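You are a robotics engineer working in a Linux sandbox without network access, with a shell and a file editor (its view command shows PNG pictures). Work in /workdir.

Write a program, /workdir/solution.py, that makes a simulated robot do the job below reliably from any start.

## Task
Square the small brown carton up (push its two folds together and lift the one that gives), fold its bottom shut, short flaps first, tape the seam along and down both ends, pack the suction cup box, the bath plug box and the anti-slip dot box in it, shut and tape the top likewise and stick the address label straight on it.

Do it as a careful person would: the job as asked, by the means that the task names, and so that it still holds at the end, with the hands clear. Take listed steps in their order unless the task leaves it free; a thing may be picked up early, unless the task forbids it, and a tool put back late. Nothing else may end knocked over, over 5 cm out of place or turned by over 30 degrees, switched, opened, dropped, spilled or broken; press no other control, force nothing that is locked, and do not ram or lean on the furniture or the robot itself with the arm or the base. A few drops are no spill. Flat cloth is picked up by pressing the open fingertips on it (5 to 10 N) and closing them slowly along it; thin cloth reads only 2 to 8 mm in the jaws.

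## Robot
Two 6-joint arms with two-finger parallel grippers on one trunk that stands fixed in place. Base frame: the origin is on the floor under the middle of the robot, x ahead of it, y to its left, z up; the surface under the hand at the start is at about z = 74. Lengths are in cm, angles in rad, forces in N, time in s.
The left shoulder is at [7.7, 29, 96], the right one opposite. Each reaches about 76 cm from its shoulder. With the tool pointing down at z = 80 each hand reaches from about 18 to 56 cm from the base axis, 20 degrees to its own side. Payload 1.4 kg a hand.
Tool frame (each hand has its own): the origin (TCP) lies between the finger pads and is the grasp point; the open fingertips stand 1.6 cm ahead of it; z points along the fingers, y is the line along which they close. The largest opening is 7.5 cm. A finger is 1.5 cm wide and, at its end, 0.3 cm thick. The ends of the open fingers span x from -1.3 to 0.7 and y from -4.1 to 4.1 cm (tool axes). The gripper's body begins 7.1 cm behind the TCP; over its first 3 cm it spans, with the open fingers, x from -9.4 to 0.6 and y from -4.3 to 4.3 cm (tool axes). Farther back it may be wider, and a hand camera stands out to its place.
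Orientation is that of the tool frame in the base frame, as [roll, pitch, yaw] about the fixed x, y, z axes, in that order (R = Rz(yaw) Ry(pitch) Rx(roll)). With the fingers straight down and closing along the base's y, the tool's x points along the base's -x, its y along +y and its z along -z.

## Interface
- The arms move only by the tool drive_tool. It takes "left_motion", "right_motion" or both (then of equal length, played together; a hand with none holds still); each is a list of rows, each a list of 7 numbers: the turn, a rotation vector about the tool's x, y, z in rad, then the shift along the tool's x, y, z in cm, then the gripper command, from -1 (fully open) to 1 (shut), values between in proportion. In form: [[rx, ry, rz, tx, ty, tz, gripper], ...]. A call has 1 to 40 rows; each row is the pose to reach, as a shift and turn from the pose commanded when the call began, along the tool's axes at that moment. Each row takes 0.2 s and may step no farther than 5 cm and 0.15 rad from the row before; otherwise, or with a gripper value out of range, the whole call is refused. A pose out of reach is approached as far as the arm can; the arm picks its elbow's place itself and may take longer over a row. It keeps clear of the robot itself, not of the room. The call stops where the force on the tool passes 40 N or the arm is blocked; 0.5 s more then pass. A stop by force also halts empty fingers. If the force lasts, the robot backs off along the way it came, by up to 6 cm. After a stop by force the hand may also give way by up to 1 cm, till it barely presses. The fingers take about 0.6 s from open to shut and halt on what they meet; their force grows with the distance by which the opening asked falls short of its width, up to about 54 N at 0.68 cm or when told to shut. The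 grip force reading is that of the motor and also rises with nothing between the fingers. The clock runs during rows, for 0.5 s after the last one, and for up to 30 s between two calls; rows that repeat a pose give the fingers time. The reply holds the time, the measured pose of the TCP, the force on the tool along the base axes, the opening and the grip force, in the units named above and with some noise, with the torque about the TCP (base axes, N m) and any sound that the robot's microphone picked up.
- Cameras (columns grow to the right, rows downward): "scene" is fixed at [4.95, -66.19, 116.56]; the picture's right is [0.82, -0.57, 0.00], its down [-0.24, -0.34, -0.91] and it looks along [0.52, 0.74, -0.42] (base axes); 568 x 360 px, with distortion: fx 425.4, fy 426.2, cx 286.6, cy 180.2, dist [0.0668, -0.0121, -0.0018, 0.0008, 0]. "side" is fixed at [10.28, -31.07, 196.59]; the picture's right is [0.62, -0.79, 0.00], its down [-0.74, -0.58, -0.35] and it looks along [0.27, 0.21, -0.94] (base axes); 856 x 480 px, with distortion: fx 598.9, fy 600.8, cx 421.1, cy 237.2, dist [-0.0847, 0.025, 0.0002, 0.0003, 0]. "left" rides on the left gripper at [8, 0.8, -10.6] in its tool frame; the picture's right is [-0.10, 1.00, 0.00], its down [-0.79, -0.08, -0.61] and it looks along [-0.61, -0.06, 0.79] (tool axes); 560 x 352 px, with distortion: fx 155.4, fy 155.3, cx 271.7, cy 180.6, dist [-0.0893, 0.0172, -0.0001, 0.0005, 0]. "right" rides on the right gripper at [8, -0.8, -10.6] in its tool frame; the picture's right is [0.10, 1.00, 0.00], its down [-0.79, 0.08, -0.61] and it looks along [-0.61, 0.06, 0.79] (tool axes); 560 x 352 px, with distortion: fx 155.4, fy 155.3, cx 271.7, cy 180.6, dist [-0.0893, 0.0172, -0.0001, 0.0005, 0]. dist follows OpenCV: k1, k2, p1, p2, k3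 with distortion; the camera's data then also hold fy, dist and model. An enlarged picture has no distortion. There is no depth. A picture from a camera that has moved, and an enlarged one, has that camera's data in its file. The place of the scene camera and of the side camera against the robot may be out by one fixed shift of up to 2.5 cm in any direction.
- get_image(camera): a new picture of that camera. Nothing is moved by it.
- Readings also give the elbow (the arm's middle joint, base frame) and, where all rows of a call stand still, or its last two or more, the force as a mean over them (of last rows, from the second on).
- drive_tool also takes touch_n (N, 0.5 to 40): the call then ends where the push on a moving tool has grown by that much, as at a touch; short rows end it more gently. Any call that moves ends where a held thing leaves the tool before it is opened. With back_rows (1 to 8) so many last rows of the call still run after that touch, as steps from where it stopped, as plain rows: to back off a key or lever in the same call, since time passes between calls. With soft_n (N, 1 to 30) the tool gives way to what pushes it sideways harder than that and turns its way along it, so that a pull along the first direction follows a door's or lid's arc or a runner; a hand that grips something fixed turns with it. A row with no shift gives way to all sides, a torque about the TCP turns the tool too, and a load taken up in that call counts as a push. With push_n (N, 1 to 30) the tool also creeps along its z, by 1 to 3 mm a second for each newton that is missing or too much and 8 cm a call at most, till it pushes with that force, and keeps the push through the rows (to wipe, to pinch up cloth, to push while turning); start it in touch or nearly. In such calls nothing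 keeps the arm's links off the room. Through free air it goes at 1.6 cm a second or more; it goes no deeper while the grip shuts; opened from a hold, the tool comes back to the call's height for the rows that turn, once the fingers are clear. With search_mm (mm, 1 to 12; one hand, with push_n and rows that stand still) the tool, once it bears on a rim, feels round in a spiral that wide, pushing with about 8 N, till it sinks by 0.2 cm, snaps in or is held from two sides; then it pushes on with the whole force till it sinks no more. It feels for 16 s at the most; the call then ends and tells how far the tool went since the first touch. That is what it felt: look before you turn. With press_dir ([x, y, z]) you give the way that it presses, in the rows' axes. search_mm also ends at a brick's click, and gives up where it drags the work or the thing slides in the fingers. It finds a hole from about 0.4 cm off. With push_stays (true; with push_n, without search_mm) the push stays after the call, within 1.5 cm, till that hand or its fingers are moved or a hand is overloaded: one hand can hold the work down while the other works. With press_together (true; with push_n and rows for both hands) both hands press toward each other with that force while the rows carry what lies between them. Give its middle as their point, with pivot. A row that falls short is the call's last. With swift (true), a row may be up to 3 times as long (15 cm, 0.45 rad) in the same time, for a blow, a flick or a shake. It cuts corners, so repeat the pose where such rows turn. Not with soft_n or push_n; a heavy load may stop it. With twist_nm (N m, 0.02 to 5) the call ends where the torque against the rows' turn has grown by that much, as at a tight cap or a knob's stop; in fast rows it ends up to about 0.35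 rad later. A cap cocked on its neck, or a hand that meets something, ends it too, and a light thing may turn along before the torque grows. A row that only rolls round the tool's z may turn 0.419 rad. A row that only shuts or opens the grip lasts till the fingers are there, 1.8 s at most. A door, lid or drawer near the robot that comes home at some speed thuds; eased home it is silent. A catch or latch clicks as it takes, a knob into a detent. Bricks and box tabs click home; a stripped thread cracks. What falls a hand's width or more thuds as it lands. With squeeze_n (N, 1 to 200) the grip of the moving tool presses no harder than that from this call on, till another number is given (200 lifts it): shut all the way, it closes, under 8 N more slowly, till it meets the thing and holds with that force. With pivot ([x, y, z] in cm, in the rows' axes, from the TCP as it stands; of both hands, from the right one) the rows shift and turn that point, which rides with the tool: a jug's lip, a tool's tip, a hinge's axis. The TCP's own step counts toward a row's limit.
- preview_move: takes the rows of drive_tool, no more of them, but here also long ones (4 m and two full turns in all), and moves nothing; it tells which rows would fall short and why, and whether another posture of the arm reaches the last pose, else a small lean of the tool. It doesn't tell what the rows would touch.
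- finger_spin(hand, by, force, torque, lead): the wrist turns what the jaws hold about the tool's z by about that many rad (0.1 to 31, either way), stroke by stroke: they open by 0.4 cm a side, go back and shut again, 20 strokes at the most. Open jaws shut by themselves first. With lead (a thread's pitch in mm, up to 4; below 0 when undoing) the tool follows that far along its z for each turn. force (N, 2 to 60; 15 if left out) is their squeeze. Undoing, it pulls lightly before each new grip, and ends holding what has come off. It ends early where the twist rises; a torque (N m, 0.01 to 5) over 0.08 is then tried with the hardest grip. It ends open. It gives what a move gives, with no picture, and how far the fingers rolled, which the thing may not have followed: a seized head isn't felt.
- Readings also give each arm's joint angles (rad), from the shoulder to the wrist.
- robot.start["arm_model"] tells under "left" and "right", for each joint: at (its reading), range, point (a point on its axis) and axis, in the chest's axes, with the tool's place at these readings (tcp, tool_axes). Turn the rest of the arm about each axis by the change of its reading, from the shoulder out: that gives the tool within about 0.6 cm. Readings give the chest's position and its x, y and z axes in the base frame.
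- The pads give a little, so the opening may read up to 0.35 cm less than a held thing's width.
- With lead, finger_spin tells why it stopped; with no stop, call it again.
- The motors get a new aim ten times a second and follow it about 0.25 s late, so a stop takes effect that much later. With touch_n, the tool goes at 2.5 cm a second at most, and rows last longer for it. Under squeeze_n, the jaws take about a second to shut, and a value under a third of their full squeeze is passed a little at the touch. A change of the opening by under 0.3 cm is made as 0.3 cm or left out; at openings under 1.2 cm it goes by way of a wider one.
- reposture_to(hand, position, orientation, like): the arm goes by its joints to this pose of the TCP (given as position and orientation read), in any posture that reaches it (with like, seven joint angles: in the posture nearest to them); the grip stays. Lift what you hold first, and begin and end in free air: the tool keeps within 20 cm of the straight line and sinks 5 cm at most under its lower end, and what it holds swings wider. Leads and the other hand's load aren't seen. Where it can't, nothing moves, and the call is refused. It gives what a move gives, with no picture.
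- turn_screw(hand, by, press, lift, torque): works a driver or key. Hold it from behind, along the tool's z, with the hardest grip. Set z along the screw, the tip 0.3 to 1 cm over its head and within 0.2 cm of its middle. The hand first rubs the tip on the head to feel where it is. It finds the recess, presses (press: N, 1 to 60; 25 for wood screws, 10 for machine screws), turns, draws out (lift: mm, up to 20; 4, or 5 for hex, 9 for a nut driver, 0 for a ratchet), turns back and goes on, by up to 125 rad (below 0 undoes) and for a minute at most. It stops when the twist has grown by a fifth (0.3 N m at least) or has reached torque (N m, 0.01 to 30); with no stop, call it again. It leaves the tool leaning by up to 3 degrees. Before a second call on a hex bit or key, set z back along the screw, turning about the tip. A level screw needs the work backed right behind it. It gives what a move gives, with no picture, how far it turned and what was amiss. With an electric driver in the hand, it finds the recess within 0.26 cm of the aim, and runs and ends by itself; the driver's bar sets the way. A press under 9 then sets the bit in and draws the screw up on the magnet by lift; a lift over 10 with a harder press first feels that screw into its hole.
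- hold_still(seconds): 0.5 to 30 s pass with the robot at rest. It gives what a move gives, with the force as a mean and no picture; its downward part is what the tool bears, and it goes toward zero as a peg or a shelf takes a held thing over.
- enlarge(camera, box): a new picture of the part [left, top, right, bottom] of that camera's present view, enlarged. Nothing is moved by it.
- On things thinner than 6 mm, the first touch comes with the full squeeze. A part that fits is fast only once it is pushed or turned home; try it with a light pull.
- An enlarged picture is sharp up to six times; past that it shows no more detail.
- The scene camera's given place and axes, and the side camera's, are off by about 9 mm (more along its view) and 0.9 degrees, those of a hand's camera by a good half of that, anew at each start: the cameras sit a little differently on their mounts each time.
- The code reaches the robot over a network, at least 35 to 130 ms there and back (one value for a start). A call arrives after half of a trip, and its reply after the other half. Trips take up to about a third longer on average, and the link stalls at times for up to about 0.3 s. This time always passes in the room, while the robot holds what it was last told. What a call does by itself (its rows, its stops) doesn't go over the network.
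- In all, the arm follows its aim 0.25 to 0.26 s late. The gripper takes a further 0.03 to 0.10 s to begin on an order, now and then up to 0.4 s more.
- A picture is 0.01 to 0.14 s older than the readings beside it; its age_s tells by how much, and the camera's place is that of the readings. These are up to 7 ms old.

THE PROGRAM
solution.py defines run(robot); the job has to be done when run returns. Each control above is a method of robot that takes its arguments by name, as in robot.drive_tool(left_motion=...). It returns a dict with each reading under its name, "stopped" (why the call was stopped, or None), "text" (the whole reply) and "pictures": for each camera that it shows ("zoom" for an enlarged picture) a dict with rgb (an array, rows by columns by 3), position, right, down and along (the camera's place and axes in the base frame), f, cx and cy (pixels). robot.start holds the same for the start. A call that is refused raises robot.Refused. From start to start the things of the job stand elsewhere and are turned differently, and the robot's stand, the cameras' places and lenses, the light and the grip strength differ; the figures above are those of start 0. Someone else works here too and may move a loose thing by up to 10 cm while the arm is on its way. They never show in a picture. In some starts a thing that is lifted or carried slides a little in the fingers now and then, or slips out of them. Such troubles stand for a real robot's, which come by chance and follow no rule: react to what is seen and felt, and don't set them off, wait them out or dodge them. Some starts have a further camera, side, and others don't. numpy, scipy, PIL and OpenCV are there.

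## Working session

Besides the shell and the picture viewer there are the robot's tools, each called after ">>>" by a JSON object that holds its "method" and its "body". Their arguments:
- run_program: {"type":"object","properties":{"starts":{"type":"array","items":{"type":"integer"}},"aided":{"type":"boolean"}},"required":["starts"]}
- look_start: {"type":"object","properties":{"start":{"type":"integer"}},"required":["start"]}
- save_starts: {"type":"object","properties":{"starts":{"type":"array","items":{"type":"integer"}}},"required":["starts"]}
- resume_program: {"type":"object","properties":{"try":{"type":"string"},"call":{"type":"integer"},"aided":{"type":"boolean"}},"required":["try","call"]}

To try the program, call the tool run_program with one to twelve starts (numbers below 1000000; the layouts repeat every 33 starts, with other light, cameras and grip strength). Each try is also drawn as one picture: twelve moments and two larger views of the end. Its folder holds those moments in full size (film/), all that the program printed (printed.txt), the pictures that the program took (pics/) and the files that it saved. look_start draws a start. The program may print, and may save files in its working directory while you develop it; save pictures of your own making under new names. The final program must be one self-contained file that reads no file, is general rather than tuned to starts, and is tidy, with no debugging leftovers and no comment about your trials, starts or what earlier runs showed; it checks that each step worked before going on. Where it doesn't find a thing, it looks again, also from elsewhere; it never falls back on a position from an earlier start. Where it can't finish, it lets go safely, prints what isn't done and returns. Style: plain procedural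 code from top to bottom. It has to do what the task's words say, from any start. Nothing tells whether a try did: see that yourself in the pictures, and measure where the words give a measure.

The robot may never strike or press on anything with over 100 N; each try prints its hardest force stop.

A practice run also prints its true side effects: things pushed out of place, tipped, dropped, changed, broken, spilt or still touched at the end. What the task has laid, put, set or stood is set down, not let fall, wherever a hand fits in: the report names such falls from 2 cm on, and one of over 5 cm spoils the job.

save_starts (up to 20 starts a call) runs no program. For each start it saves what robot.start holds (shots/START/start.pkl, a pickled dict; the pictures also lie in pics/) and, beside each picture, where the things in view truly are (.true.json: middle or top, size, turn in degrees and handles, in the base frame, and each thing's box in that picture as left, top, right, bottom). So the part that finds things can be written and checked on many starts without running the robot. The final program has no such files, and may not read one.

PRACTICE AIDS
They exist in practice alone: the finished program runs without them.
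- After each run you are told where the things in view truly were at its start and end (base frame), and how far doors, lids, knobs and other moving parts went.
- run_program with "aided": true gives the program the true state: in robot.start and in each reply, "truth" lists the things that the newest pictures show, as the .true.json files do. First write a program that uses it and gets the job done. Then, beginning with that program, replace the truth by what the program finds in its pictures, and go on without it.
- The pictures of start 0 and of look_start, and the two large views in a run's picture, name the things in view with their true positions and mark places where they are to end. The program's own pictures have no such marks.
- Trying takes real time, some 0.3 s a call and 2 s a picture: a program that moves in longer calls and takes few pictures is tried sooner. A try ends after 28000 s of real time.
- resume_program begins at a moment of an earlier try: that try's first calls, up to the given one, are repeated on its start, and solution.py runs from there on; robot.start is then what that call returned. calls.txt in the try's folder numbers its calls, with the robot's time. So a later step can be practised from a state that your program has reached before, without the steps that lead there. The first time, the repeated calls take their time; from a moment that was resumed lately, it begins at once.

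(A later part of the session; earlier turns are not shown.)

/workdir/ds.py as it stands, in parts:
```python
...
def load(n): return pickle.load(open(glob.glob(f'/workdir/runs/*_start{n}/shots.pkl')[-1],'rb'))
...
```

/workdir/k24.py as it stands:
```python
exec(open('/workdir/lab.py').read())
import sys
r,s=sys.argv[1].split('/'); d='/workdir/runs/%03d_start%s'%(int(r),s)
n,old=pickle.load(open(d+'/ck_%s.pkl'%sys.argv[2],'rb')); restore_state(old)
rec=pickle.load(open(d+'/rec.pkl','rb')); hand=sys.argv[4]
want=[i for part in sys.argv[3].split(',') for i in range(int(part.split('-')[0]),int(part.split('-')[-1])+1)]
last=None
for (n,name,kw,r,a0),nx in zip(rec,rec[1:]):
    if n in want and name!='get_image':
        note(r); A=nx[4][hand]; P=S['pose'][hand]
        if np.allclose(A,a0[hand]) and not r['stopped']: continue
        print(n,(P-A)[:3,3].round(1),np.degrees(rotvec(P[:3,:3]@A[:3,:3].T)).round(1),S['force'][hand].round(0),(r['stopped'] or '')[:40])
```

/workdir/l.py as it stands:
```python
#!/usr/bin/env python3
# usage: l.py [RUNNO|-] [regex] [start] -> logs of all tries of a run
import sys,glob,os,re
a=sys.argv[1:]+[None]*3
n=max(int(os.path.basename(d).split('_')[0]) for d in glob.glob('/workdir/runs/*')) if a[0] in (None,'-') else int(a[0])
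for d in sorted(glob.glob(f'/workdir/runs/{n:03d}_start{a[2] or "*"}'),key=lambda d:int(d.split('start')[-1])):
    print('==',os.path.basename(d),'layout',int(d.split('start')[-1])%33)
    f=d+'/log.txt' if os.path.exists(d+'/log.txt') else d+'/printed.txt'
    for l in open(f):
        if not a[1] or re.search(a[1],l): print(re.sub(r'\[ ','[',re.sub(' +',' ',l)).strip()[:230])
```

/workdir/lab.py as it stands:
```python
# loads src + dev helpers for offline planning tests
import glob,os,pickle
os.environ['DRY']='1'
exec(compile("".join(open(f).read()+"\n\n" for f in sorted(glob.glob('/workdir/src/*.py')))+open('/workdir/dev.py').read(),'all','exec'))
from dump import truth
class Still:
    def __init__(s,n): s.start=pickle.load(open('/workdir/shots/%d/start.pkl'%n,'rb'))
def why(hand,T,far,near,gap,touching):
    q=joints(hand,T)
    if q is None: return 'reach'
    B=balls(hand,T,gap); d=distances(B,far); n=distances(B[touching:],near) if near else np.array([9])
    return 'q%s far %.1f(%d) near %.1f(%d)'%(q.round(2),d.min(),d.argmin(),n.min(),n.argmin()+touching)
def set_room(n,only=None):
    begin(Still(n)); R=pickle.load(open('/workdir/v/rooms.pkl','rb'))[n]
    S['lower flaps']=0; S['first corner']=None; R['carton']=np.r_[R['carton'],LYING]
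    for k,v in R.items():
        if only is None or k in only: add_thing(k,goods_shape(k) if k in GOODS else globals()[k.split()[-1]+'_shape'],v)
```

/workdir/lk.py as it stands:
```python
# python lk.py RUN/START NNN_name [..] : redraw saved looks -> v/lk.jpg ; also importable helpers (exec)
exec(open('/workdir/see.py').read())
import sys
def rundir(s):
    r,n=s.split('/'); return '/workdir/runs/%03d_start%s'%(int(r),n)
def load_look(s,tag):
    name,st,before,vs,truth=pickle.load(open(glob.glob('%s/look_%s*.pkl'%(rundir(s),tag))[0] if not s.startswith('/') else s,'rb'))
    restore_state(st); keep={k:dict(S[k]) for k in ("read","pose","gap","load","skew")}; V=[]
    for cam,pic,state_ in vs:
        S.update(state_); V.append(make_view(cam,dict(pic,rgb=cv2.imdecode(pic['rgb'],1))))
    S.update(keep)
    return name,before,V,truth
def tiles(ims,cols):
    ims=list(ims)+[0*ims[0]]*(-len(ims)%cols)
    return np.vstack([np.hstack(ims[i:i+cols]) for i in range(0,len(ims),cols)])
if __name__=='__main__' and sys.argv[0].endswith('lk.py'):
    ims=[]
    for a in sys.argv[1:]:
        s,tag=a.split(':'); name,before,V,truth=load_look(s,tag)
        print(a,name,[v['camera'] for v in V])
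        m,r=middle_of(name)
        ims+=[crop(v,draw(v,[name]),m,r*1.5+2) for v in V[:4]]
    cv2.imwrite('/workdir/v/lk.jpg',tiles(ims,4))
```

```bash
cd /workdir && export OMP_NUM_THREADS=1 && python lk.py 75/278:507_cart 75/278:541_cart && cat src/40_fold.py
```

```text
75/278:507_cart carton ['scene', 'right', 'left']
75/278:541_cart carton ['scene', 'right', 'left']
# ---------------------------------------------------------------- folding the flaps


def on_flap(C, theta, side, angle, along=0.0, off=0.3):
    """A point on a flap's outer face and the way to push it shut."""
    hinge, axis, out, normal, _ = flap(side, theta, angle)
    radius = np.interp(angle, (40, 90, 130), (6.2, 5.0, 5.9))
    return at(C, hinge + out * radius + normal * off + axis * along), -C[:3, :3] @ normal


def sides_for(C, theta, sides):
    """Which hand takes which of two opposite flaps."""
    return dict(zip(HANDS, sorted(sides, key=lambda side: -at(C, wall(side, theta)[0]) @ vec(0.2, 1, 0))))


def push_flaps(robot, pose, angles, forces):
    """Fold two flaps toward each other; `pose` gives a hand's pose, its touching point and the way to push at an angle.

    Each hand's force is tuned on the way to what its flap needs. Gives the angle where a hand was blocked, or else the last one."""
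    aside = dict.fromkeys(HANDS, 0.0)
    for angle in angles:
        wanted, share = {hand: pose(hand, angle) for hand in HANDS}, np.interp(angle, (0, 20, 90), (0, 0.8, 1))
        for _ in range(4):
            pushing = [[bearing(hand, T, way * forces[hand] * share + aside[hand], point)] for hand, (T, point, way) in wanted.items()]
            if move_both(robot, *pushing, cm=1.2)["stopped"]:
                return angle - 1
            short_by = []
            for hand, (T, point, way) in wanted.items():
                miss = at(T, point) - at(S["pose"][hand], point)
                lag = miss @ unit(way)
                forces[hand] = float(np.clip(forces[hand] + 2.0 * lag, 2.0, 16.0))
                aside[hand] = np.clip(0.7 * aside[hand] + 2.0 * (miss - lag * unit(way)), -4, 4)
                short_by.append(np.linalg.norm(miss - min(lag, 0) * unit(way)))
            flap_state(robot, angle, short_by, forces)  #DEV
            if max(short_by) < 1.0:
                break
        if max(short_by) > 3.0:
            return angle - 1
    return angles[-1]


def short_flap_pose(C, theta, side, hold, angle, off=0.3):
    """The open hand folds a short flap with its inner finger; the outer one ends outside the wall."""
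    along, sign, splay, lean_high, lean_low = hold
    point, way = on_flap(C, theta, side, angle, along, off)
    _, axis, normal, _, _ = wall(side, theta)
    axis, normal = C[:3, :3] @ axis, C[:3, :3] @ normal
    lean = np.interp(angle, (45, 90), (lean_high, lean_low))
    z = -UP * cos(lean) - sign * axis * sin(lean) - normal * sin(splay)
    T = tool(point, z, cross(normal, z) * np.sign(cross(normal, z) @ axis) * sign)
    finger = vec(0, -3.9 * np.sign(T[:3, 1] @ normal), 1.6)
    return tip_at(point, T[:3, :3], finger), finger, way


def plan_short_flaps(C, theta):
    """The hold of each hand with the most room to spare, and that room."""
    who, far, best = sides_for(C, theta, (LEFT, RIGHT)), fixtures(), (-9.0, None)
    angles = (0, 45, 90, 130)
    near = [packed(carton_blocks(C, theta, (0, 0, a, a))) for a in angles]
    for along in (-3.5, 3.5):
        found = {}
        for hand, side in who.items():
            options = []
            for sign in (1, -1):
                for splay in (0, 12):
                    def spare(lean, keys):
                        return min(margin(hand, short_flap_pose(C, theta, side, (along, sign, splay, lean, lean), angles[k], 2.5 if k == 0 else 0.8)[0],
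                                          far, near[k], 7.5, FINGERS) for k in keys)
                    high = max((min(spare(lean, (0, 1)), 1.5) - abs(lean) / 100, lean) for lean in range(-40, 41, 10))
                    low = max((min(spare(lean, (2, 3)), 1.5) - abs(lean) / 100, lean) for lean in range(-20, 21, 5))
                    options.append((min(high[0], low[0]) - splay / 100, (along, sign, splay, high[1], low[1])))
            found[hand] = max(options)
        worth = min(worth for worth, _ in found.values())
        if worth > best[0]:
            best = worth, {hand: hold for hand, (_, hold) in found.items()}
    return best


def fold_short_flaps(robot):
    """Fold both short flaps in and squeeze each against its wall, so that they stay down."""
    who = sides_for(*carton(), (LEFT, RIGHT))
    worth, holds = plan_short_flaps(*carton())
    log("! short", float(worth), *holds.values())  #DEV

    def pose(hand, angle, off=0.3):
        return short_flap_pose(*carton(), who[hand], holds[hand], angle, off)

    travel_both(robot, {hand: pose(hand, 0, 2.5)[0] for hand in HANDS}, dict.fromkeys(HANDS, OPEN))
    confirm(robot, "carton")
    forces = dict.fromkeys(HANDS, 5.5)
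    if push_flaps(robot, pose, (15, 30, 45, 60, 75), forces) < 75 or min(forces.values()) < 2.5 and numbers_of("carton")[SHORT_FLAPS].max() < 25:
        raise Failed("the fingers missed the short flaps")
    numbers_of("carton")[SHORT_FLAPS] = 60
    if push_flaps(robot, pose, (90, 110, 130), forces) < 130:
        raise Failed("something blocks the short flaps")
    pressed = {hand: bearing(hand, pose(hand, 130)[0], -UP * 3) for hand in HANDS}
    drive(robot, {hand: line(S["aim"][hand], pressed[hand], least=8) for hand in HANDS}, dict.fromkeys(HANDS, gap_command(2.3 if S["lower flaps"] else 1.7)), squeeze_n=30)
    wait(robot, 4)
    carton_state(robot, "pinched"); state(robot)  #DEV
    drive(robot, {hand: [pose(hand, 130)[0]] * 3 for hand in HANDS}, dict.fromkeys(HANDS, OPEN), squeeze_n=200)
    move_both(robot, *[[pose(hand, angle)[0] for angle in (110, 90, 70, 50)] for hand in HANDS], cm=1.5)
    numbers_of("carton")[SHORT_FLAPS] = 90


def palm_pose(C, theta, side, hold, angle, off=0.3):
    """The open hand leans away from a flap: its upper fingertip folds the flap, its lower one comes to rest on the wall."""
    sign, splay, lean = hold
    point, way = on_flap(C, theta, side, angle, 0, off)
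    axis, normal = (C[:3, :3] @ v for v in wall(side, theta)[1:3])
    y = sign * (normal * cos(splay) - UP * sin(splay))
    z = -(UP * cos(splay) + normal * sin(splay)) * cos(lean) + axis * sin(lean)
    finger = vec(0, -sign * (palm_gap(splay) + 0.3) / 2, 1.6)
    return tool(point, z, cross(y, z), finger), finger, way


def palm_gap(splay):
    return max(6.7, 4.9 / cos(splay) - 0.3)


def plan_long_flaps(C, theta):
    """The hold of each hand with the most room to spare, and that room."""
    who, far, found = sides_for(C, theta, (FAR, NEAR)), fixtures(), {}
    stages = [(angle, off, packed(carton_blocks(C, theta, (angle, angle, 90, 90)))) for angle, off in ((0, 2.8), (45, 0.3), (90, 0))]
    for hand, side in who.items():
        options = []
        for hold in product((1, -1), (30, 35, 40, 45, 50), range(-60, 61, 10)):
            spare = min(margin(hand, palm_pose(C, theta, side, hold, angle, off)[0], far, near, palm_gap(hold[1])) for angle, off, near in stages)
            if spare > -1:
                T, finger, _ = palm_pose(C, theta, side, hold, 90)
                spare = min(spare, margin(hand, bearing(hand, T, -UP * 10, finger), far, None, 7.5) - 0.5)
            options.append((min(spare, 1.5) - abs(hold[2]) / 150 + (hold[1] - 50) / 30, hold))
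        found[hand] = max(options)
    return min(worth for worth, _ in found.values()), {hand: hold for hand, (_, hold) in found.items()}


def fold_long_flaps(robot):
    """Crease both long flaps shut; they spring half open again. A hand whose flap is creased already backs the carton up."""
    who = sides_for(*carton(), (FAR, NEAR))
    worth, holds = plan_long_flaps(*carton())
    log("! long", float(worth), *holds.values())  #DEV

    def pose(hand, angle, off=0.3):
        return palm_pose(*carton(), who[hand], holds[hand], angle, off)

    def pushing(hand, angle):
        T, finger, way = pose(hand, angle)
        return (T, finger, way) if numbers_of("carton")[FLAPS][who[hand]] < 33 else (pose(hand, 92)[0], finger, way * vec(1, 1, 0) - UP)

    travel_both(robot, {hand: pose(hand, 0, 2.8)[0] for hand in HANDS}, {hand: gap_command(palm_gap(holds[hand][1])) for hand in HANDS})
    confirm(robot, "carton")
    last = push_flaps(robot, pushing, (10, 22, 35, 48, 60, 72, 84, 94, 96), dict.fromkeys(HANDS, 7.0))
    wait(robot, 3)
    carton_state(robot, "pressed")  #DEV
    move_both(robot, *[[pose(hand, min(angle, last), off)[0] for angle, off in ((90, 0.3), (65, 0.6), (35, 1), (0, 1))] for hand in HANDS], cm=1.0)
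    numbers_of("carton")[LONG_FLAPS] = 50
    look(robot, "carton", [carton_but(LONG_FLAPS, angles) for angles in ((45, 10), (10, 45), (10, 10))])
    if numbers_of("carton")[LONG_FLAPS].min() < 33:
        raise Failed("the long flaps do not stay half shut")
```

View /workdir/v/lk.jpg

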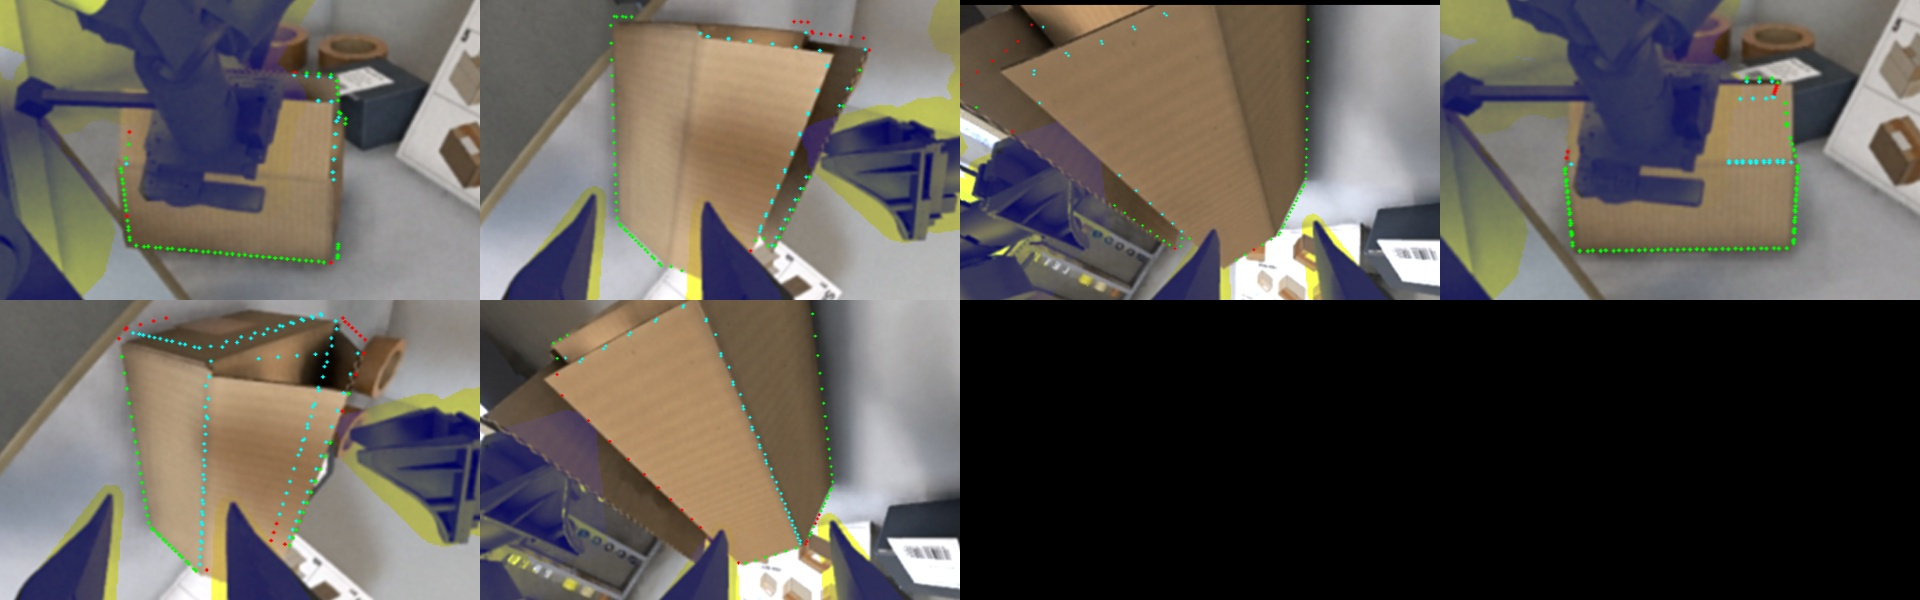

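```bash
cd /workdir && export OMP_NUM_THREADS=1 && python k24.py 75/278 s10 488-503,525-537 right; python - <<'E'
import pickle
R=pickle.load(open('/workdir/runs/075_start278/rec.pkl','rb'))
for n,name,kw,r,aim in R:
    if n in (501,502,535,536): print(n,[l for l in r['text'].split('\n') if l.startswith('right') or 'stop' in l or 'lean' in l])
    if n in (484,): 
        for t in r.get('truth',[]): print(t['name'],t.get('centre'),t.get('yaw'),t.get('now'))
E
./l.py 075 . 278 | cut -c1-200 | sed -n '/==== 6/,/==== 9/p' | grep -v "see " | head -50
```

```text
488 [-0.3  0.3 -0.1] [-0.   0.4  0.2] [ 2. -0.  2.] 
490 [-0.1 -0.1 -0.1] [-0.3  0.1 -0.3] [ 2. -2. -0.] 
494 [-0.6 -0.2 -0.4] [-0.6  1.6  0.3] [-3. -5.  2.] 
495 [-1.  -0.2 -0.2] [-0.1  2.   1.2] [-7. -5.  4.] 
496 [-1.6 -0.4 -0.9] [-0.7  3.6  0.9] [-8. -6.  3.] 
497 [-3.1 -1.3 -2.9] [-4.   8.1  0.9] [-7. -5. -1.] 
498 [-2.7 -1.2 -2.7] [-4.1  7.4  0.6] [-4. -6. -2.] 
499 [-0.6 -0.1 -0. ] [-0.1  0.2  0.9] [-4. -3.  4.] 
500 [1.  1.  2.9] [ 4.6 -4.1  1.1] [ -8. -10.  20.] 
501 [1.7 1.8 3.7] [ 6.9 -5.7  1.7] [-9. -7. 21.] 
502 [0. 0. 0.] [0. 0. 0.] [ 1. -3.  4.] stopped in row 3 (right hand): the force
525 [ 0.2 -0.2 -0.1] [-0.2 -0.2 -0.5] [ 0. -0.  0.] 
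526 [-0.4 -0.3 -0.5] [-0.5  1.2  0.1] [-2. -3.  1.] 
527 [-1.2 -0.4 -0.7] [-0.3  2.7  1. ] [-5. -5.  1.] 
528 [-2.3 -0.8 -0.3] [-0.6  4.7  1.6] [-13. -14.  16.] 
529 [-3.1 -0.9 -0.9] [-1.2  7.   2.2] [-15. -13.  16.] 
530 [-3.6 -0.9 -1.2] [-1.3  8.3  2.4] [-14. -14.  13.] 
531 [-3.4 -0.6 -1.3] [-0.8  8.7  2.5] [-11.  -9.   9.] 
532 [-2.1  0.4  1.2] [3.4 4.  3. ] [-15. -14.  26.] 
533 [-1.5  1.1  2.3] [5.6 2.2 3.4] [-15. -14.  27.] 
534 [-1.1  1.5  2.9] [7.1 1.1 3.7] [-15. -12.  29.] 
535 [-1.   1.7  3. ] [7.6 1.  3.8] [-15. -13.  29.] 
536 [0. 0. 0.] [0. 0. 0.] [-0. -2.  4.] stopped in row 3 (right hand): the force
small brown carton [46.2, -1.8, 79.2] -46.0 None
suction cup box [38.0, -11.3, 76.5] 134.0 None
small brown carton inside None -46.0 None
bath plug box [48.8, -9.4, 76.2] -43.0 None
anti-slip dot box [41.2, -1.6, 76.0] -46.0 None
address label [66.2, 3.2, 81.5] -96.0 None
small brown carton left top flap [35.9, -2.0, 84.1] None 87.9
small brown carton right top flap [46.0, -12.8, 84.3] None 84.6
small brown carton back top flap [35.7, -13.0, 88.1] None 0.4
small brown carton left wall [33.1, 0.6, 79.2] None 87.5
small brown carton right wall [48.8, -15.4, 79.2] None 87.5
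small brown carton back wall [35.7, -13.0, 79.2] None 92.5
small brown carton front top flap [46.2, -1.8, 88.1] None -0.5
small brown carton left bottom flap [35.9, -2.0, 74.6] None 89.9
small brown carton right bottom flap [46.0, -12.8, 74.6] None 89.9
small brown carton back bottom flap [38.4, -10.3, 74.2] None 90.2
501 ['right_position: [36.14, -11.12, 90.57]', 'right_orientation: [2.266, 0.068, 2.284]', 'right_ft_force: [-8.6, -7.0, 20.7]', 'right_wrist_torque: [-0.39, 0.61, 0.14]', 'right_finger_gap: 6.65', 'right_grip_force: 0.0', 'right_joint angles: [0.326, -0.115, 0.0, 2.606, -0.199, 1.318, 1.265]', 'right_elbow: [5.02, -30.28, 122.2]', "right joints allow a turn about the tool's z of: [0.698, -3.491]"]
502 ['right_position: [36.5, -10.81, 91.65]', 'right_orientation: [2.227, 0.059, 2.297]', 'right_ft_force: [0.8, -3.2, 3.6]', 'right_wrist_torque: [0.11, 0.0, 0.07]', 'right_finger_gap: 6.69', 'right_grip_force: 0.3', 'right_joint angles: [0.316, -0.124, 0.0, 2.595, -0.213, 1.285, 1.269]', 'right_elbow: [4.79, -30.4, 122.18]', "right joints allow a turn about the tool's z of: [0.698, -3.491]", 'stops so far: 1, the hardest at 40 N', 'stopped in row 3 (right hand): the force on the tool passed its limit at 40 N (the readings are from after the stop); the commanded pose is now the measured one']
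535 ['right_position: [36.34, -11.42, 90.3]', 'right_orientation: [2.308, 0.036, 2.302]', 'right_ft_force: [-14.8, -12.6, 29.2]', 'right_wrist_torque: [-0.67, 1.15, 0.2]', 'right_finger_gap: 6.65', 'right_grip_force: 0.0', 'right_joint angles: [0.3, -0.086, 0.0, 2.557, -0.126, 1.278, 1.246]', 'right_elbow: [5.81, -30.1, 122.29]', "right joints allow a turn about the tool's z of: [0.698, -3.491]", 'stops so far: 1, the hardest at 40 N']
536 ['right_position: [36.32, -11.03, 91.39]', 'right_orientation: [2.278, 0.005, 2.327]', 'right_ft_force: [-0.5, -2.1, 3.6]', 'right_wrist_torque: [0.09, 0.04, 0.06]', 'right_finger_gap: 6.67', 'right_grip_force: 0.2', 'right_joint angles: [0.288, -0.098, 0.0, 2.543, -0.113, 1.223, 1.25]', 'right_elbow: [5.51, -30.2, 122.29]', "right joints allow a turn about the tool's z of: [0.698, -3.491]", 'stops so far: 2, the hardest at 44 N', 'stopped in row 3 (right hand): the force on the tool passed its limit at 44 N (the readings are from after the stop); the commanded pose is now the measured one']
! ==== 6 pack the bath plug box t654 ck s6 call 306
! places 30 [42. -6. 52.] 6.0 [42. -4. 46.] 5.7
! pinch 7.3 right [0, 3.5, 0, 1] 15 [42. -8. 46.]
#315 t676 pinched R p[34.5 -14.9 91.6] e[-0. 0.1 0.6] a1.6 F[1 -1 -1] g0.3
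#316 t681 set R p[44.6 0.6 90.6] e[-0. 0.2 0.4] a1.0 F[2 1 1] g0.2
wall 92 | -1 1 -0 0 | [40.6 -7.9 79.6] yaw 46 tip 2
! shift bath plug box left ease 3.9 bonus -0.8 [59. 26. 149.] [35. -28. 120.]
#331 t701 gripped L p[58.9 26.3 76.1] e[-0. 0. -0.] a0.3 F[0 0 0] g5.4
#346 t733 gripped R p[36.8 -30.2 76.4] e[-0.2 0.1 -0.2] a0.4 F[0 0 0] g5.4
lowered [-0.17 0.24 -0.19]
boxes bath [3.9 -6.9 -2.2] -0
boxes bath [4.1 -6.9 -2.9] 2
! ==== 7 pack the suction cup box t763 ck s7 call 365
! shift suction cup box left ease 4.2 bonus -0.8 [41. 17. -180.] [35. -28. 120.]
#378 t779 gripped L p[40.9 17. 77. ] e[0. -0.1 -0.1] a0.4 F[0 0 0] g5.1
#395 t811 gripped R p[34.8 -27.8 77.1] e[-0.3 0.1 -0.2] a0.4 F[-1 0 0] g5.1
lowered [-0.35 -0.12 -0.12]
boxes suct [-1.9 -0.3 -2.2] -15 bath [4.2 -6.9 -3. ] 3
boxes suct [-4.8 -0.7 -2.7] -0 bath [4.2 -6.9 -3. ] 3
boxes suct [-4.8 -0.7 -2.7] -0 bath [4.2 -6.9 -3. ] 3
! ==== 8 pack the anti-slip dot box t846 ck s8 call 418
! shift anti-slip dot box left ease 3.9 bonus -0.8 [56. 17. 134.] [35. -28. 120.]
#431 t868 gripped L p[56.6 17.3 76.1] e[0.2 0. 0.3] a0.5 F[-2 0 0] g4.4
#448 t897 gripped R p[32.5 -23.9 76.2] e[-0.3 0.1 -0.2] a0.5 F[0 0 2] g4.5
lowered [-0.57 -0.04 -0.35]
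boxes suct [-4.8 -0.7 -2.7] -0 bath [4.2 -6.9 -3. ] 3 anti [3. 4.1 -2.6] -0
boxes suct [-4.8 -0.7 -2.7] -0 bath [4.2 -6.9 -3. ] 3 anti [4.3 3.9 -3.2] -1
! ==== 9 fold the short top flaps t926 ck s9 call 467
```

```bash
cd /workdir && sed -n 1,240p src/60_tape.py
```

```text
# ---------------------------------------------------------------- taping
# The gun's foot: origin under the middle of the roll as it lies, x toward the nose, z along the roll's axis.

ROLLER, ROLLER_RADIUS = vec(10.55, -5.86, 2.9), 1.15
TAPE_DOWN = 5.0  # the tape goes so far down the ends
END = LONG / 2 + CARD + ROLLER_RADIUS
RUN = ((-END - 3.5, -TAPE_DOWN, 0), (-END, ROLLER_RADIUS, 0), (-3, ROLLER_RADIUS, 0), (2, ROLLER_RADIUS, -20), (8, ROLLER_RADIUS, -48),
       (END, 0, -48), (END, -TAPE_DOWN, -48), (END + 2, -TAPE_DOWN, -25), (END + 7, -TAPE_DOWN, -18))  # the roller's places and the gun's tilt
CENTRE_OF_WEIGHT, GUN_WEIGHT, HANDLE_WIDE = vec(-1.5, -1, 2.9), 4.5, 2.1
GUN_BALLS = np.array([(10.4, -5.6, z, 1.3) for z in (-1.4, 1.4)] + [(8, -4.3, z, 1.6) for z in (-1.2, 1.2)] + [(5.5, -3, 0, 2.7)]
                     + [(3.4 * cos(a), 3.4 * sin(a), z, 2.1) for a in range(0, 360, 45) for z in (-0.8, 0.8)]
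                     + [(x, -2.8, 0, 1.8) for x in (-8, -11, -14, -17)]) + (0, 0, 2.9, 0)


def gun_shape(numbers):
    G = on_table(numbers, 2.9)
    roll = ring(shifted(G, UP * 0.12), 3.7, 5.35, 4.7, "tape") + ring(shifted(G, UP * 2.5), 0, 3.7, 0.1, "steel blue")
    handle = block(G @ frame(None, (-12.37, -2.7, 0)), (12.85, 1.85, 3), "steel blue")
    return roll + [handle, (*handle[:2], ""), block(G, (10, 10, 5.8)), block(G @ frame(None, (7, -3.8, 0)), (9.5, 6.5, 5.8))]


def gun_grip(way, lean, x=-8.0, height=2.4):
    """Tool pose on the gun's handle; the hand's camera is over the roll (way 1) or away from it (way -1)."""
    return tool((x, -2.8, height), (sin(lean), 0, -cos(lean)), (way, 0, 0))


WORKING_GRIP = gun_grip(1, 10)
GUN_LOAD = outline("gun", inv(WORKING_GRIP))


def shift_gun(robot, places):
    grips = [("right", gun_grip(way, lean, x, height), (x + 8.5) / 3 - abs(lean - 15) / 60)
             for way, lean, (x, height) in product((1, -1), range(-20, 71, 5), ((-8.5, 2.4), (-13, 3.3), (-14.5, 3.3), (-16, 3.3)))]
    shift(robot, "gun", [option for option in grips if handle_room(option[1]) > 0.3], places)


def handle_room(grip):
    """How far the open fingers of a grip stay from the gun's roll."""
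    fingers = FINGER_BALLS.copy()
    fingers[:, 1] = (fingers[:, 1] + 3) * FINGER_SIDES
    points = at(grip, fingers[:, :3])
    return (np.maximum(np.linalg.norm(points[:, :2], axis=1) - 5.4, points[:, 2] - 5.5) - fingers[:, 3]).min()


def gun_fits(place, far):
    """How far the lying gun stays from other things and within the table's edges."""
    return min(distances(outline("gun", on_table(place)), far).min(), over_table(place) - 4.3)


def handy_places(step):
    """Places on a grid where the gun can be taken in the grip for taping, with a liking each."""
    far, beside_it, lying, places = around("gun"), room("gun", "table"), numbers_of("gun"), []
    for x, y in product(np.arange(6, 66, step), np.arange(-66, 0, step)):
        from_carton = np.hypot(*(numbers_of("carton")[:2] - (x, y)))
        for place in [vec(x, y, yaw) for yaw in np.arange(-90, 151, step / 0.3) if from_carton > 20 and over_table((x, y, 0)) > 5.5]:
            if grip_room("right", "gun", place, WORKING_GRIP, far) > 0.9 and gun_fits(place, beside_it) > 1.2:
                way = np.linalg.norm(vec(*(place - lying)[:2], wrap(place[2] - lying[2]) / 5))
                places.append((place, min(gun_fits(place, beside_it), 4.0) / 2 + min(from_carton, 32) / 6 - way / 20))
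    return places


def fetch_gun(robot):
    """Take the gun in the grip for taping; if it lies wrong for that, move it on the table first."""
    look(robot, "gun")
    for _ in range(3):
        if grip_room("right", "gun", numbers_of("gun"), WORKING_GRIP, around("gun")) > 0.3:
            return take(robot, "right", "gun", WORKING_GRIP)
        places = handy_places(3)
        shift_gun(robot, places if len(places) > 100 else handy_places(1.5))
    raise Failed("the gun does not lie right for the hand")


def return_gun(robot):
    """Lay the gun back where it was at first."""
    look(robot, "gun")
    far, home = room("gun", "table"), S["homes"]["gun"]
    for _ in range(3):
        off = numbers_of("gun") - home
        if np.hypot(*off[:2]) < 2.5 and abs(wrap(off[2])) < 14:
            return
        offs = [vec(*off) for off in product((0, -1, 1), (0, -1, 1), (0, -8, 8))]
        shift_gun(robot, [(home + off, min(2.0, gun_fits(home + off, far)) - np.linalg.norm(off / vec(1, 1, 8)) / 3) for off in offs])
    raise Failed("the gun is not back in its place")


def seam_frame(C):
    """Origin in the middle of the shut flaps, x along the seam to the left, z up."""
    along = C[:3, 1] * np.sign(C[1, 1])
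    return frame(turn(UP, yaw_of(along)), at(C, (0, 0, (HIGH + CARD) / 2)))


def rolling(B, along, height, tilt):
    """The gun with its roller's axis at a place in the seam's frame; tilt 0 has the nose down, more has it forward."""
    x, y = vec(sin(tilt), 0, -cos(tilt)), vec(-cos(tilt), 0, -sin(tilt))
    R = np.column_stack([x, y, cross(x, y)])
    return B @ frame(R, vec(along, 0, height) - R @ ROLLER)


def straddle(B, hold, height):
    along, lean, sign = hold
    return B @ tool((along, 0, height), (-sin(lean), 0, -cos(lean)), (sign, 0, 0), TIP)


def plan_straddle(B, near):
    """The worth and the hold of the best way for the left hand to keep both flaps shut while the tape is begun."""
    far, options = fixtures("gun"), [(-9.0, None)]
    gun = balls("right", rolling(B, 0, ROLLER_RADIUS, 0) @ WORKING_GRIP, 2.2, GUN_LOAD)
    for hold in product((6, 8), range(0, 51, 10), (1, -1)):
        spare = min(margin("left", straddle(B, hold, 7), far, near, 7.5), margin("left", straddle(B, hold, 0), far, None, 5))
        if spare > 0:
            options.append((min(spare, 1.5, between(gun, balls("left", straddle(B, hold, 0), 5)) / 2) - hold[1] / 100, hold))
    return max(options)


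def taping_room(C, theta):
    """The room to spare for both hands while a seam is taped."""
    B, far, near = seam_frame(C), fixtures("gun"), packed(carton_blocks(C, theta, [90] * 4))
    spare = min(margin("right", rolling(B, *key) @ WORKING_GRIP, far, None, 2.2, load=GUN_LOAD) for key in RUN)
    return spare if spare < 0 else min(spare, plan_straddle(B, near)[0], plan_beside(B, near)[0])


def beside(B, hold, height):
    """The left hand's two fingertips on the far flap, clear of the gun's lane."""
    along, out, sign, splay, lean = hold
    return B @ tool((along, -out, height), (-sin(lean), sin(splay) * cos(lean), -cos(splay) * cos(lean)), (0, sign, 0), TIP)


def plan_beside(B, near):
    """The room to spare and the hold beside the lane that keeps farthest from the gun's run and the room."""
    far, options = fixtures("gun"), []
    right = np.vstack([balls("right", rolling(B, *key) @ WORKING_GRIP, 2.2, GUN_LOAD) for key in RUN[2:]])
    for hold in [(along, out, sign, splay, lean) for along in (0, 3, 6) for out in (5, 6) for sign in (1, -1) for splay in (15, 30, 45) for lean in (0, 15, 30, 45)]:
        T = beside(B, hold, 0)
        spare = margin("left", T, far, near, 0.0)
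        if spare > 0.3:
            spare = min(spare + 0.5, margin("left", beside(B, hold, 4), far, near, 0.0) + 0.5, between(right, balls("left", T, 0.0)), 2.0)
            options.append((spare - hold[1] / 3 - (hold[3] + hold[4]) / 100, spare, hold))
    return max(options, default=(0, -9, None))[1:]


def hold_flaps(robot):
    """Press both long flaps shut with the left hand; gives its hold."""
    B = seam_frame(carton()[0])
    hold = plan_straddle(B, packed(carton_blocks(*carton(), [90] * 4)))[1]
    log("! straddle", hold, float(taping_room(*carton())))  #DEV
    if hold is None:
        raise Failed("the seam is out of reach")
    travel(robot, "left", straddle(B, hold, 7), OPEN)
    confirm(robot, "carton")
    B, sprung = seam_frame(carton()[0]), numbers_of("carton").copy()
    move(robot, "left", straddle(B, hold, 4), bearing("left", straddle(B, hold, 2.5), -UP * 8), cm=1)
    aside = B[:3, 1] * at(inv(B) @ S["pose"]["left"], TIP)[1]
    drive(robot, {"left": line(S["aim"]["left"], bearing("left", straddle(B, hold, 0), -UP * 15 - 2 * aside), least=8)}, {"left": gap_command(4.8)})
    log("  straddle at", at(inv(B) @ S["pose"]["left"], TIP))  #DEV
    numbers_of("carton")[LONG_FLAPS] = 90
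    look(robot, "carton", [carton_but(FLAPS.start + side, 45) for side in (FAR, NEAR)], free=())
    if numbers_of("carton")[LONG_FLAPS].min() < 70 or abs(at(inv(B) @ S["pose"]["left"], TIP)[2]) > 1.3:
        move(robot, "left", straddle(B, hold, 1), straddle(B, hold, 8))
        numbers_of("carton")[:] = sprung
        raise Failed("the long flaps do not shut")
    return hold


def run_gun(robot, hold):
    """Run the gun up the right end, along the seam and down the left end, while the left hand holds the carton.

    Tells by the sounds whether the tape came off in one piece."""
    r, B = ROLLER_RADIUS, seam_frame(carton()[0])
    S["B"] = B  #DEV
    second_hold = plan_beside(B, packed(carton_blocks(*carton(), [90] * 4)))[1]
    if second_hold is None:
        raise Failed("the seam is out of reach")

    def roll(*keys, cm=1.0):
        """Take the roller through places along and above the seam, each with a tilt and the forces there; gives where it has got to."""
        move(robot, "right", *[carrying("right", rolling(B, *key[:3]), B[:3, 0] * key[3] + UP * key[4], ROLLER) for key in keys], cm=cm, rad=0.08)
        gun_state(robot, keys[-1])  #DEV
        return at(inv(B) @ S["pose"]["right"] @ inv(grip_of("right")), ROLLER)

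    def tear_off(along, tilt):
        S["heard"].clear()
        for height in (6, 10, 14):
            roll((along, height, tilt, 0, 0), cm=2)
            if "snap" in S["heard"]:
                break

    def give_up(reason):
        roll((-END - 3.5, 0, 0, 0, 0))
        tear_off(-END - 3.5, 0)
        move(robot, "left", straddle(B, hold, 1), straddle(B, hold, 8))
        numbers_of("carton")[LONG_FLAPS] = 55
        raise Failed(reason)

    travel(robot, "right", carrying("right", rolling(B, *RUN[0])))
    see_grip(robot, "right")
    checkpoint(robot, "ready%d" % S["lower flaps"])  #DEV
    sag = np.clip(-TAPE_DOWN - roll((-END - 1, -TAPE_DOWN, 0, 0, 0))[2], -1, 1)
    S["heard"].clear()
    roll((-END, sag - TAPE_DOWN, 0, 7, 0))
    sag = np.clip(-2.8 - roll((-END, -2.8, 0, 6.5, 0))[2], -1, 1.5)
    S["heard"] = S["heard"][-1:]  # a false start does no harm if the tape has caught again
    on_wall = roll((-END, sag - 1.2, 0, 6, 0), (-END, sag - 1, 0, 3, 0), cm=0.7)[0]
    if "rip" not in S["heard"] or on_wall > 2.2 - END:
        give_up("the tape does not catch")
    for pull in np.arange(0, 14, 0.7):
        along, _, height = roll((-END, sag - 0.4, 0, 2.8, pull))
        if height > 0.75 * r and along > on_wall + 0.55 or height > 1.8 * r:
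            break
    if roll((r + 0.7 - END, r, 0, 1 + pull / 2, -3), (3 - END, r, 0, 2, -7), (-3, r, 0, 2, -7))[0] < -8:
        give_up("the roller does not get over the edge")
    snap(robot, "top", at(B, (-8, 0, -3)), 14)  #DEV
    move(robot, "left", straddle(B, hold, 1), straddle(B, hold, 7))
    travel(robot, "left", beside(B, second_hold, 4), SHUT)
    move(robot, "left", beside(B, second_hold, 0), bearing("left", beside(B, second_hold, 0), -UP * 12), cm=1)
    roll((2, r, -20, 0, -7), (8, r, -48, 0, -7))
    roll((END - 2, r, -48, 0, -6), (END - 1, r, -48, 0, -4))
    for pull in range(12):
        if roll((END - 0.5, r, -48, pull, -4))[2] < 0.4:
            break
    move(robot, "left", bearing("left", beside(B, second_hold, 0), -UP * 15 + B[:3, 0] * 3))
    roll((END + 0.3, -0.8, -48, 0, 0), (END, -1.2, -48, -2, 0), (END, -2, -48, -6, -1), (END, -3.5, -48, -6, -1), cm=0.7)
    whole = "snap" not in S["heard"]
    for pull in range(12):
        if roll((END, -TAPE_DOWN, -48, -6, -pull), cm=0.7)[2] < 0.6 - TAPE_DOWN:
            break
    snap(robot, "down", at(B, (8, 0, 0)), 25)  #DEV
    roll((END + 0.5, -TAPE_DOWN, -48, 0, 0))
    roll(*[(END + 0.8 + (tilt + 48) / 22, -TAPE_DOWN, tilt, 0, 0) for tilt in (-38, -28, -18)], (*RUN[-1], 0, 0))
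    tear_off(END + 7, -10)
    move(robot, "left", beside(B, second_hold, 0), beside(B, second_hold, 4))
    return whole


def tape_seam(robot):
    whole = run_gun(robot, hold_flaps(robot))
    set_down(robot, "right", S["held"]["right"]["numbers"])
    look(robot, "carton", [carton_but(LONG_FLAPS, angles) for angles in ((55, 55), (90, 55), (55, 90))])
    lane = at(seam_frame(carton()[0]), [(x, y, 0.2) for x in range(-10, 11) for y in (-0.8, 0.8)])
    if not whole or numbers_of("carton")[LONG_FLAPS].min() < 75 or max(shows(robot, "tape", lane), default=1) < 0.5:
        raise Failed("the tape does not hold the seam")
```

```bash
cd /workdir && cat src/37_hold.py; sed -n '/^GOODS/,/^$/p' src/10_carton.py; grep -n "def goods_shape" -A8 src/10_carton.py
```

```text
# ---------------------------------------------------------------- picking up and setting down
# A grip is the tool's pose in the frame of a thing's foot.


def handling(name):
    """A thing's width between the fingers, the squeeze for it, its weight and its outline as balls in the frame of its foot."""
    if name == "gun":
        return HANDLE_WIDE, 200, GUN_WEIGHT, GUN_BALLS
    long, wide, high = GOODS[name][1]
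    return wide, 12, 0.4, np.array([(x * (long - high) / 2, y * (wide - high) / 2, high / 2, 0.6 * high) for x in (-1, -0.5, 0, 0.5, 1) for y in (-1, 1)])


def outline(name, F):
    B = handling(name)[3]
    return np.column_stack([at(F, B[:, :3]), B[:, 3]])


def opening(name):
    return min(7.5, handling(name)[0] + 4)


def around(name):
    """The room round a thing that is to be gripped; the fingers may come close to the table."""
    return room(name, "table", more=[block(frame(None, (0, 0, TABLE - 11)), (300, 300, 20))])


def grip_room(hand, name, place, grip, far):
    """The room to spare for taking a thing from a place or setting it down there."""
    T, spare = on_table(place) @ grip, 2.0
    for by in (0, -5 * T[:3, 2], 5 * UP, -3 * T[:3, 2], -1.5 * T[:3, 2]):
        spare = min(spare, margin(hand, shifted(T, by), far, None, opening(name))) if spare > 0 else spare
    return spare


def carrying(hand, F, force=(0, 0, 0), point=(0, 0, 0)):
    """The pose to command so that a held thing's foot stands at F and a point of it pushes with a force."""
    T, lift = F @ grip_of(hand), UP * handling(S["held"][hand]["name"])[2]
    return bearing(hand, T, force + lift, at(inv(T) @ F, point), cross(F[:3, :3] @ (CENTRE_OF_WEIGHT - point), lift) / 100)


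def grasp(robot, hand, name, grip):
    """Close the fingers on a thing."""
    width, squeeze, _, _ = handling(name)
    for tries_left in (2, 1, 0):
        T = on_table(numbers_of(name)) @ grip
        make_way(robot, hand, T)
        travel(robot, hand, shifted(T, -T[:3, 2] * 5), gap_command(opening(name)))
        if stayed(robot, name):
            break
        log("! moved", name, numbers_of(name))  #DEV
        if not tries_left or grip_room(hand, name, numbers_of(name), grip, around(name)) < -0.5:
            raise Failed("the %s was moved" % name)
    F = on_table(numbers_of(name))
    S["homes"].setdefault(name, numbers_of(name).copy())
    move(robot, hand, F @ grip @ frame(None, (0, 0, -4)))
    settle(robot, hand, F @ grip)
    set_grip(robot, hand, SHUT, 6, squeeze_n=squeeze)
    state(robot, "gripped", [hand])  #DEV
    if abs(S["gap"][hand] - width) > 0.8:
        set_grip(robot, hand, gap_command(opening(name)), squeeze_n=200)
        raise Failed("the fingers missed the %s" % name)
    grip = frame(grip[:3, :3], at(inv(F), S["pose"][hand][:3, 3]) * vec(1, 0, 1) + grip[:3, 3] * vec(0, 1, 0))
    S["held"][hand] = dict(S["things"].pop(name), name=name, grip=grip)
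    S["load"][hand] = outline(name, inv(grip))


def take(robot, hand, name, grip):
    grasp(robot, hand, name, grip)
    move(robot, hand, *[carrying(hand, on_table(S["held"][hand]["numbers"], height)) for height in (0, 4)])


def lost(hand):
    return S["gap"][hand] < handling(S["held"][hand]["name"])[0] - 1


def grip_of(hand):
    if lost(hand):
        raise Failed("the %s slipped from the fingers" % S["held"][hand]["name"])
    return S["held"][hand]["grip"]


def see_grip(robot, hand):
    """See how a held thing sits in the fingers."""
    held, load = S["held"][hand], S["load"].pop(hand)
    views = [snapshot(robot, camera) for camera in S["cameras"] if camera != other(hand)]
    views = [dict(view, hidden=arms_in(view)) for view in views]
    S["load"][hand] = load
    T, parts = S["pose"][hand], [(inv(grip_of(hand)) @ inv(on_table(np.zeros(3))) @ P, half, kind) for P, half, kind in held["shape"](np.zeros(3))]
    guesses = [(1 - abs(rise) / 40, np.r_[0, 0, 0, T[2, :3] * rise]) for rise in ((0, -1.5, 1.5, -3) if held["name"] == "gun" else (0,))]
    best_fit(views, "in hand", lambda numbers: [(T @ nudge(numbers) @ P, half, kind) for P, half, kind in parts], guesses, (0.7, 4, 0.7, 0.7, 0.05, 0.7))
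    keep_look(robot, "in hand", views, hand)  #DEV
    seen = S["things"].pop("in hand")
    if seen["share"] > 0.4:
        held["grip"] = held["grip"] @ inv(nudge(seen["numbers"]))


def release(robot, hand, gap):
    """Open the fingers; what they held counts as lying on the table under them."""
    held = S["held"].pop(hand)
    F = S["pose"][hand] @ inv(held["grip"])
    add_thing(held["name"], held["shape"], (*F[:2, 3], yaw_of(F[:3, 0])))
    del S["load"][hand]
    set_grip(robot, hand, gap_command(gap), squeeze_n=200)


def let_go(robot, hand):
    release(robot, hand, opening(S["held"][hand]["name"]))
    move(robot, hand, S["aim"][hand] @ frame(None, (0, 0, -5)))


def set_down(robot, hand, place):
    make_way(robot, hand, on_table(place) @ grip_of(hand))
    travel(robot, hand, carrying(hand, on_table(place, 4)))
    move(robot, hand, carrying(hand, on_table(place, 0.5)), on_table(place) @ grip_of(hand), cm=1.2)
    let_go(robot, hand)


def track(start, end):
    """Places on the straight way between two."""
    return [start + vec(*(end - start)[:2], wrap(end[2] - start[2])) * t for t in np.linspace(0, 1, 9)]


def slides(grip):
    """A thing that is gripped far from its middle stays on the table."""
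    return abs(grip[0, 3]) > 10


def slide(robot, hand, place):
    poses = [on_table(step) @ grip_of(hand) for step in track(S["held"][hand]["numbers"], place)]
    make_way(robot, hand, *poses)
    move(robot, hand, *poses, cm=1.5)
    settle(robot, hand, poses[-1], 0.4)
    let_go(robot, hand)


def shifting_room(hand, name, place, grip, far):
    """The room to spare for bringing a thing to a place."""
    spare = grip_room(hand, name, place, grip, far)
    if spare > 0 and slides(grip):
        places, beside_it = track(numbers_of(name), place), room(name, "table")
        clear = [distances(outline(name, on_table(step)), beside_it).min() for step in places]
        spare = min(min(clear) + 1 - min(clear[0], clear[-1], 1.5), *[grip_room(hand, name, step, grip, far) for step in places])
    return spare


def shift(robot, name, grips, places):
    """Move a thing to the best of some places, which come with a liking each; grips come with a hand and a liking each."""
    def ease(spare):
        return 4 * min(spare, 0.8) + spare / 2 if spare > 0 else -np.inf

    far, best = around(name), (-np.inf,)
    places = sorted(places, key=lambda pair: -pair[1])
    feet = np.array([on_table(place) for place, _ in places]).reshape(-1, 4, 4)
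    for hand, grip, bonus in sorted(grips, key=lambda option: -option[2]):
        start = ease(grip_room(hand, name, numbers_of(name), grip, far))
        for place, liking in compress(places, within_reach(hand, feet @ grip)):
            if start + liking + bonus <= best[0]:
                break
            worth = min(start, ease(shifting_room(hand, name, place, grip, far))) + liking + bonus
            if worth > best[0]:
                best = worth, hand, grip, place
                S["dev"] = "ease %.1f bonus %.1f" % (worth - liking - bonus, bonus)  #DEV
    if len(best) == 1:
        raise Failed("the %s is out of reach" % name)
    _, hand, grip, place = best
    log("! shift", name, hand, S["dev"], numbers_of(name).round(), place.round(), "slide" * int(slides(grip)))  #DEV
    (grasp if slides(grip) else take)(robot, hand, name, grip)
    (slide if slides(grip) else set_down)(robot, hand, place)
    look(robot, name)


def box_grip(name, sign, along, lean, tilt):
    """Tool pose across a box."""
    height = GOODS[name][1][2] - 0.2 - abs(lean) / 90
    return frame(turn((1, 0, 0), tilt), (sign * along, 0, height)) @ tool((0, 0, 0), (sign * sin(lean), 0, -cos(lean)), (sign, 0, 0))


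def pass_box(robot, name, liking):
    """Move a box to the free place that a function likes best; where that gives nothing, the box must not lie."""
    far, places = room(name, "table"), []
    for x, y in product(range(14, 66, 3), range(-58, 60, 3)):
        for place in [vec(x, y, yaw) for yaw in range(0, 180, 30) if over_table((x, y, 0)) > 4.5]:
            worth = distances(outline(name, on_table(place)), far).min() > 2 and liking(place)
            places += [(place + (0, 0, half_turn), worth) for half_turn in (0, 180) if worth]
    grips = [(hand, box_grip(name, sign, along, lean, tilt), -abs(along) / 5 - abs(lean) / 60 - abs(tilt) / 12)
             for hand, sign, along, lean, tilt in product(HANDS, (1, -1), (0, 2, -2), (0, 15, -15, 30, -30, -45, -60), (0, 15, -15, 25, -25))]
    shift(robot, name, grips, places)


def clear_away(robot, blocks):
    """Move the boxes out of some blocks."""
    zone = packed(blocks)

    def clearance(name, place):
        return distances(outline(name, on_table(place)), zone).min()

    def liking(name, place):
        return clearance(name, place) > 2.5 and 5 + min(clearance(name, place), 8) / 8 - np.hypot(*(place - numbers_of(name))[:2]) / 25

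    for name in sorted((name for name in GOODS if name in S["things"]), key=lambda name: -clearance(name, numbers_of(name))):
        if clearance(name, numbers_of(name)) < 1:
            look(robot, name)
            pass_box(robot, name, lambda place: liking(name, place))
GOODS = {"suction cup box": ("blue", (10, 5.2, 3.6)), "bath plug box": ("yellow", (7.5, 5.5, 3)), "anti-slip dot box": ("green", (13, 4.5, 2.6))}

48:def goods_shape(name):
49-    kind, size = GOODS[name]
50-    return lambda numbers: [block(on_table(numbers, size[2] / 2), size, kind)]
51-
52-
53-# The carton's frame: origin in the middle of the tube, z toward the end that is worked on next, x toward the long wall
54-# that is the far one when it stands. Its numbers: x, y, turn, the angle of its corners, those of the upper flaps and its tilt.
55-
56-LONG, WIDE, HIGH, FLAP, CARD = 22.0, 15.0, 10.1, 7.6, 0.35
```

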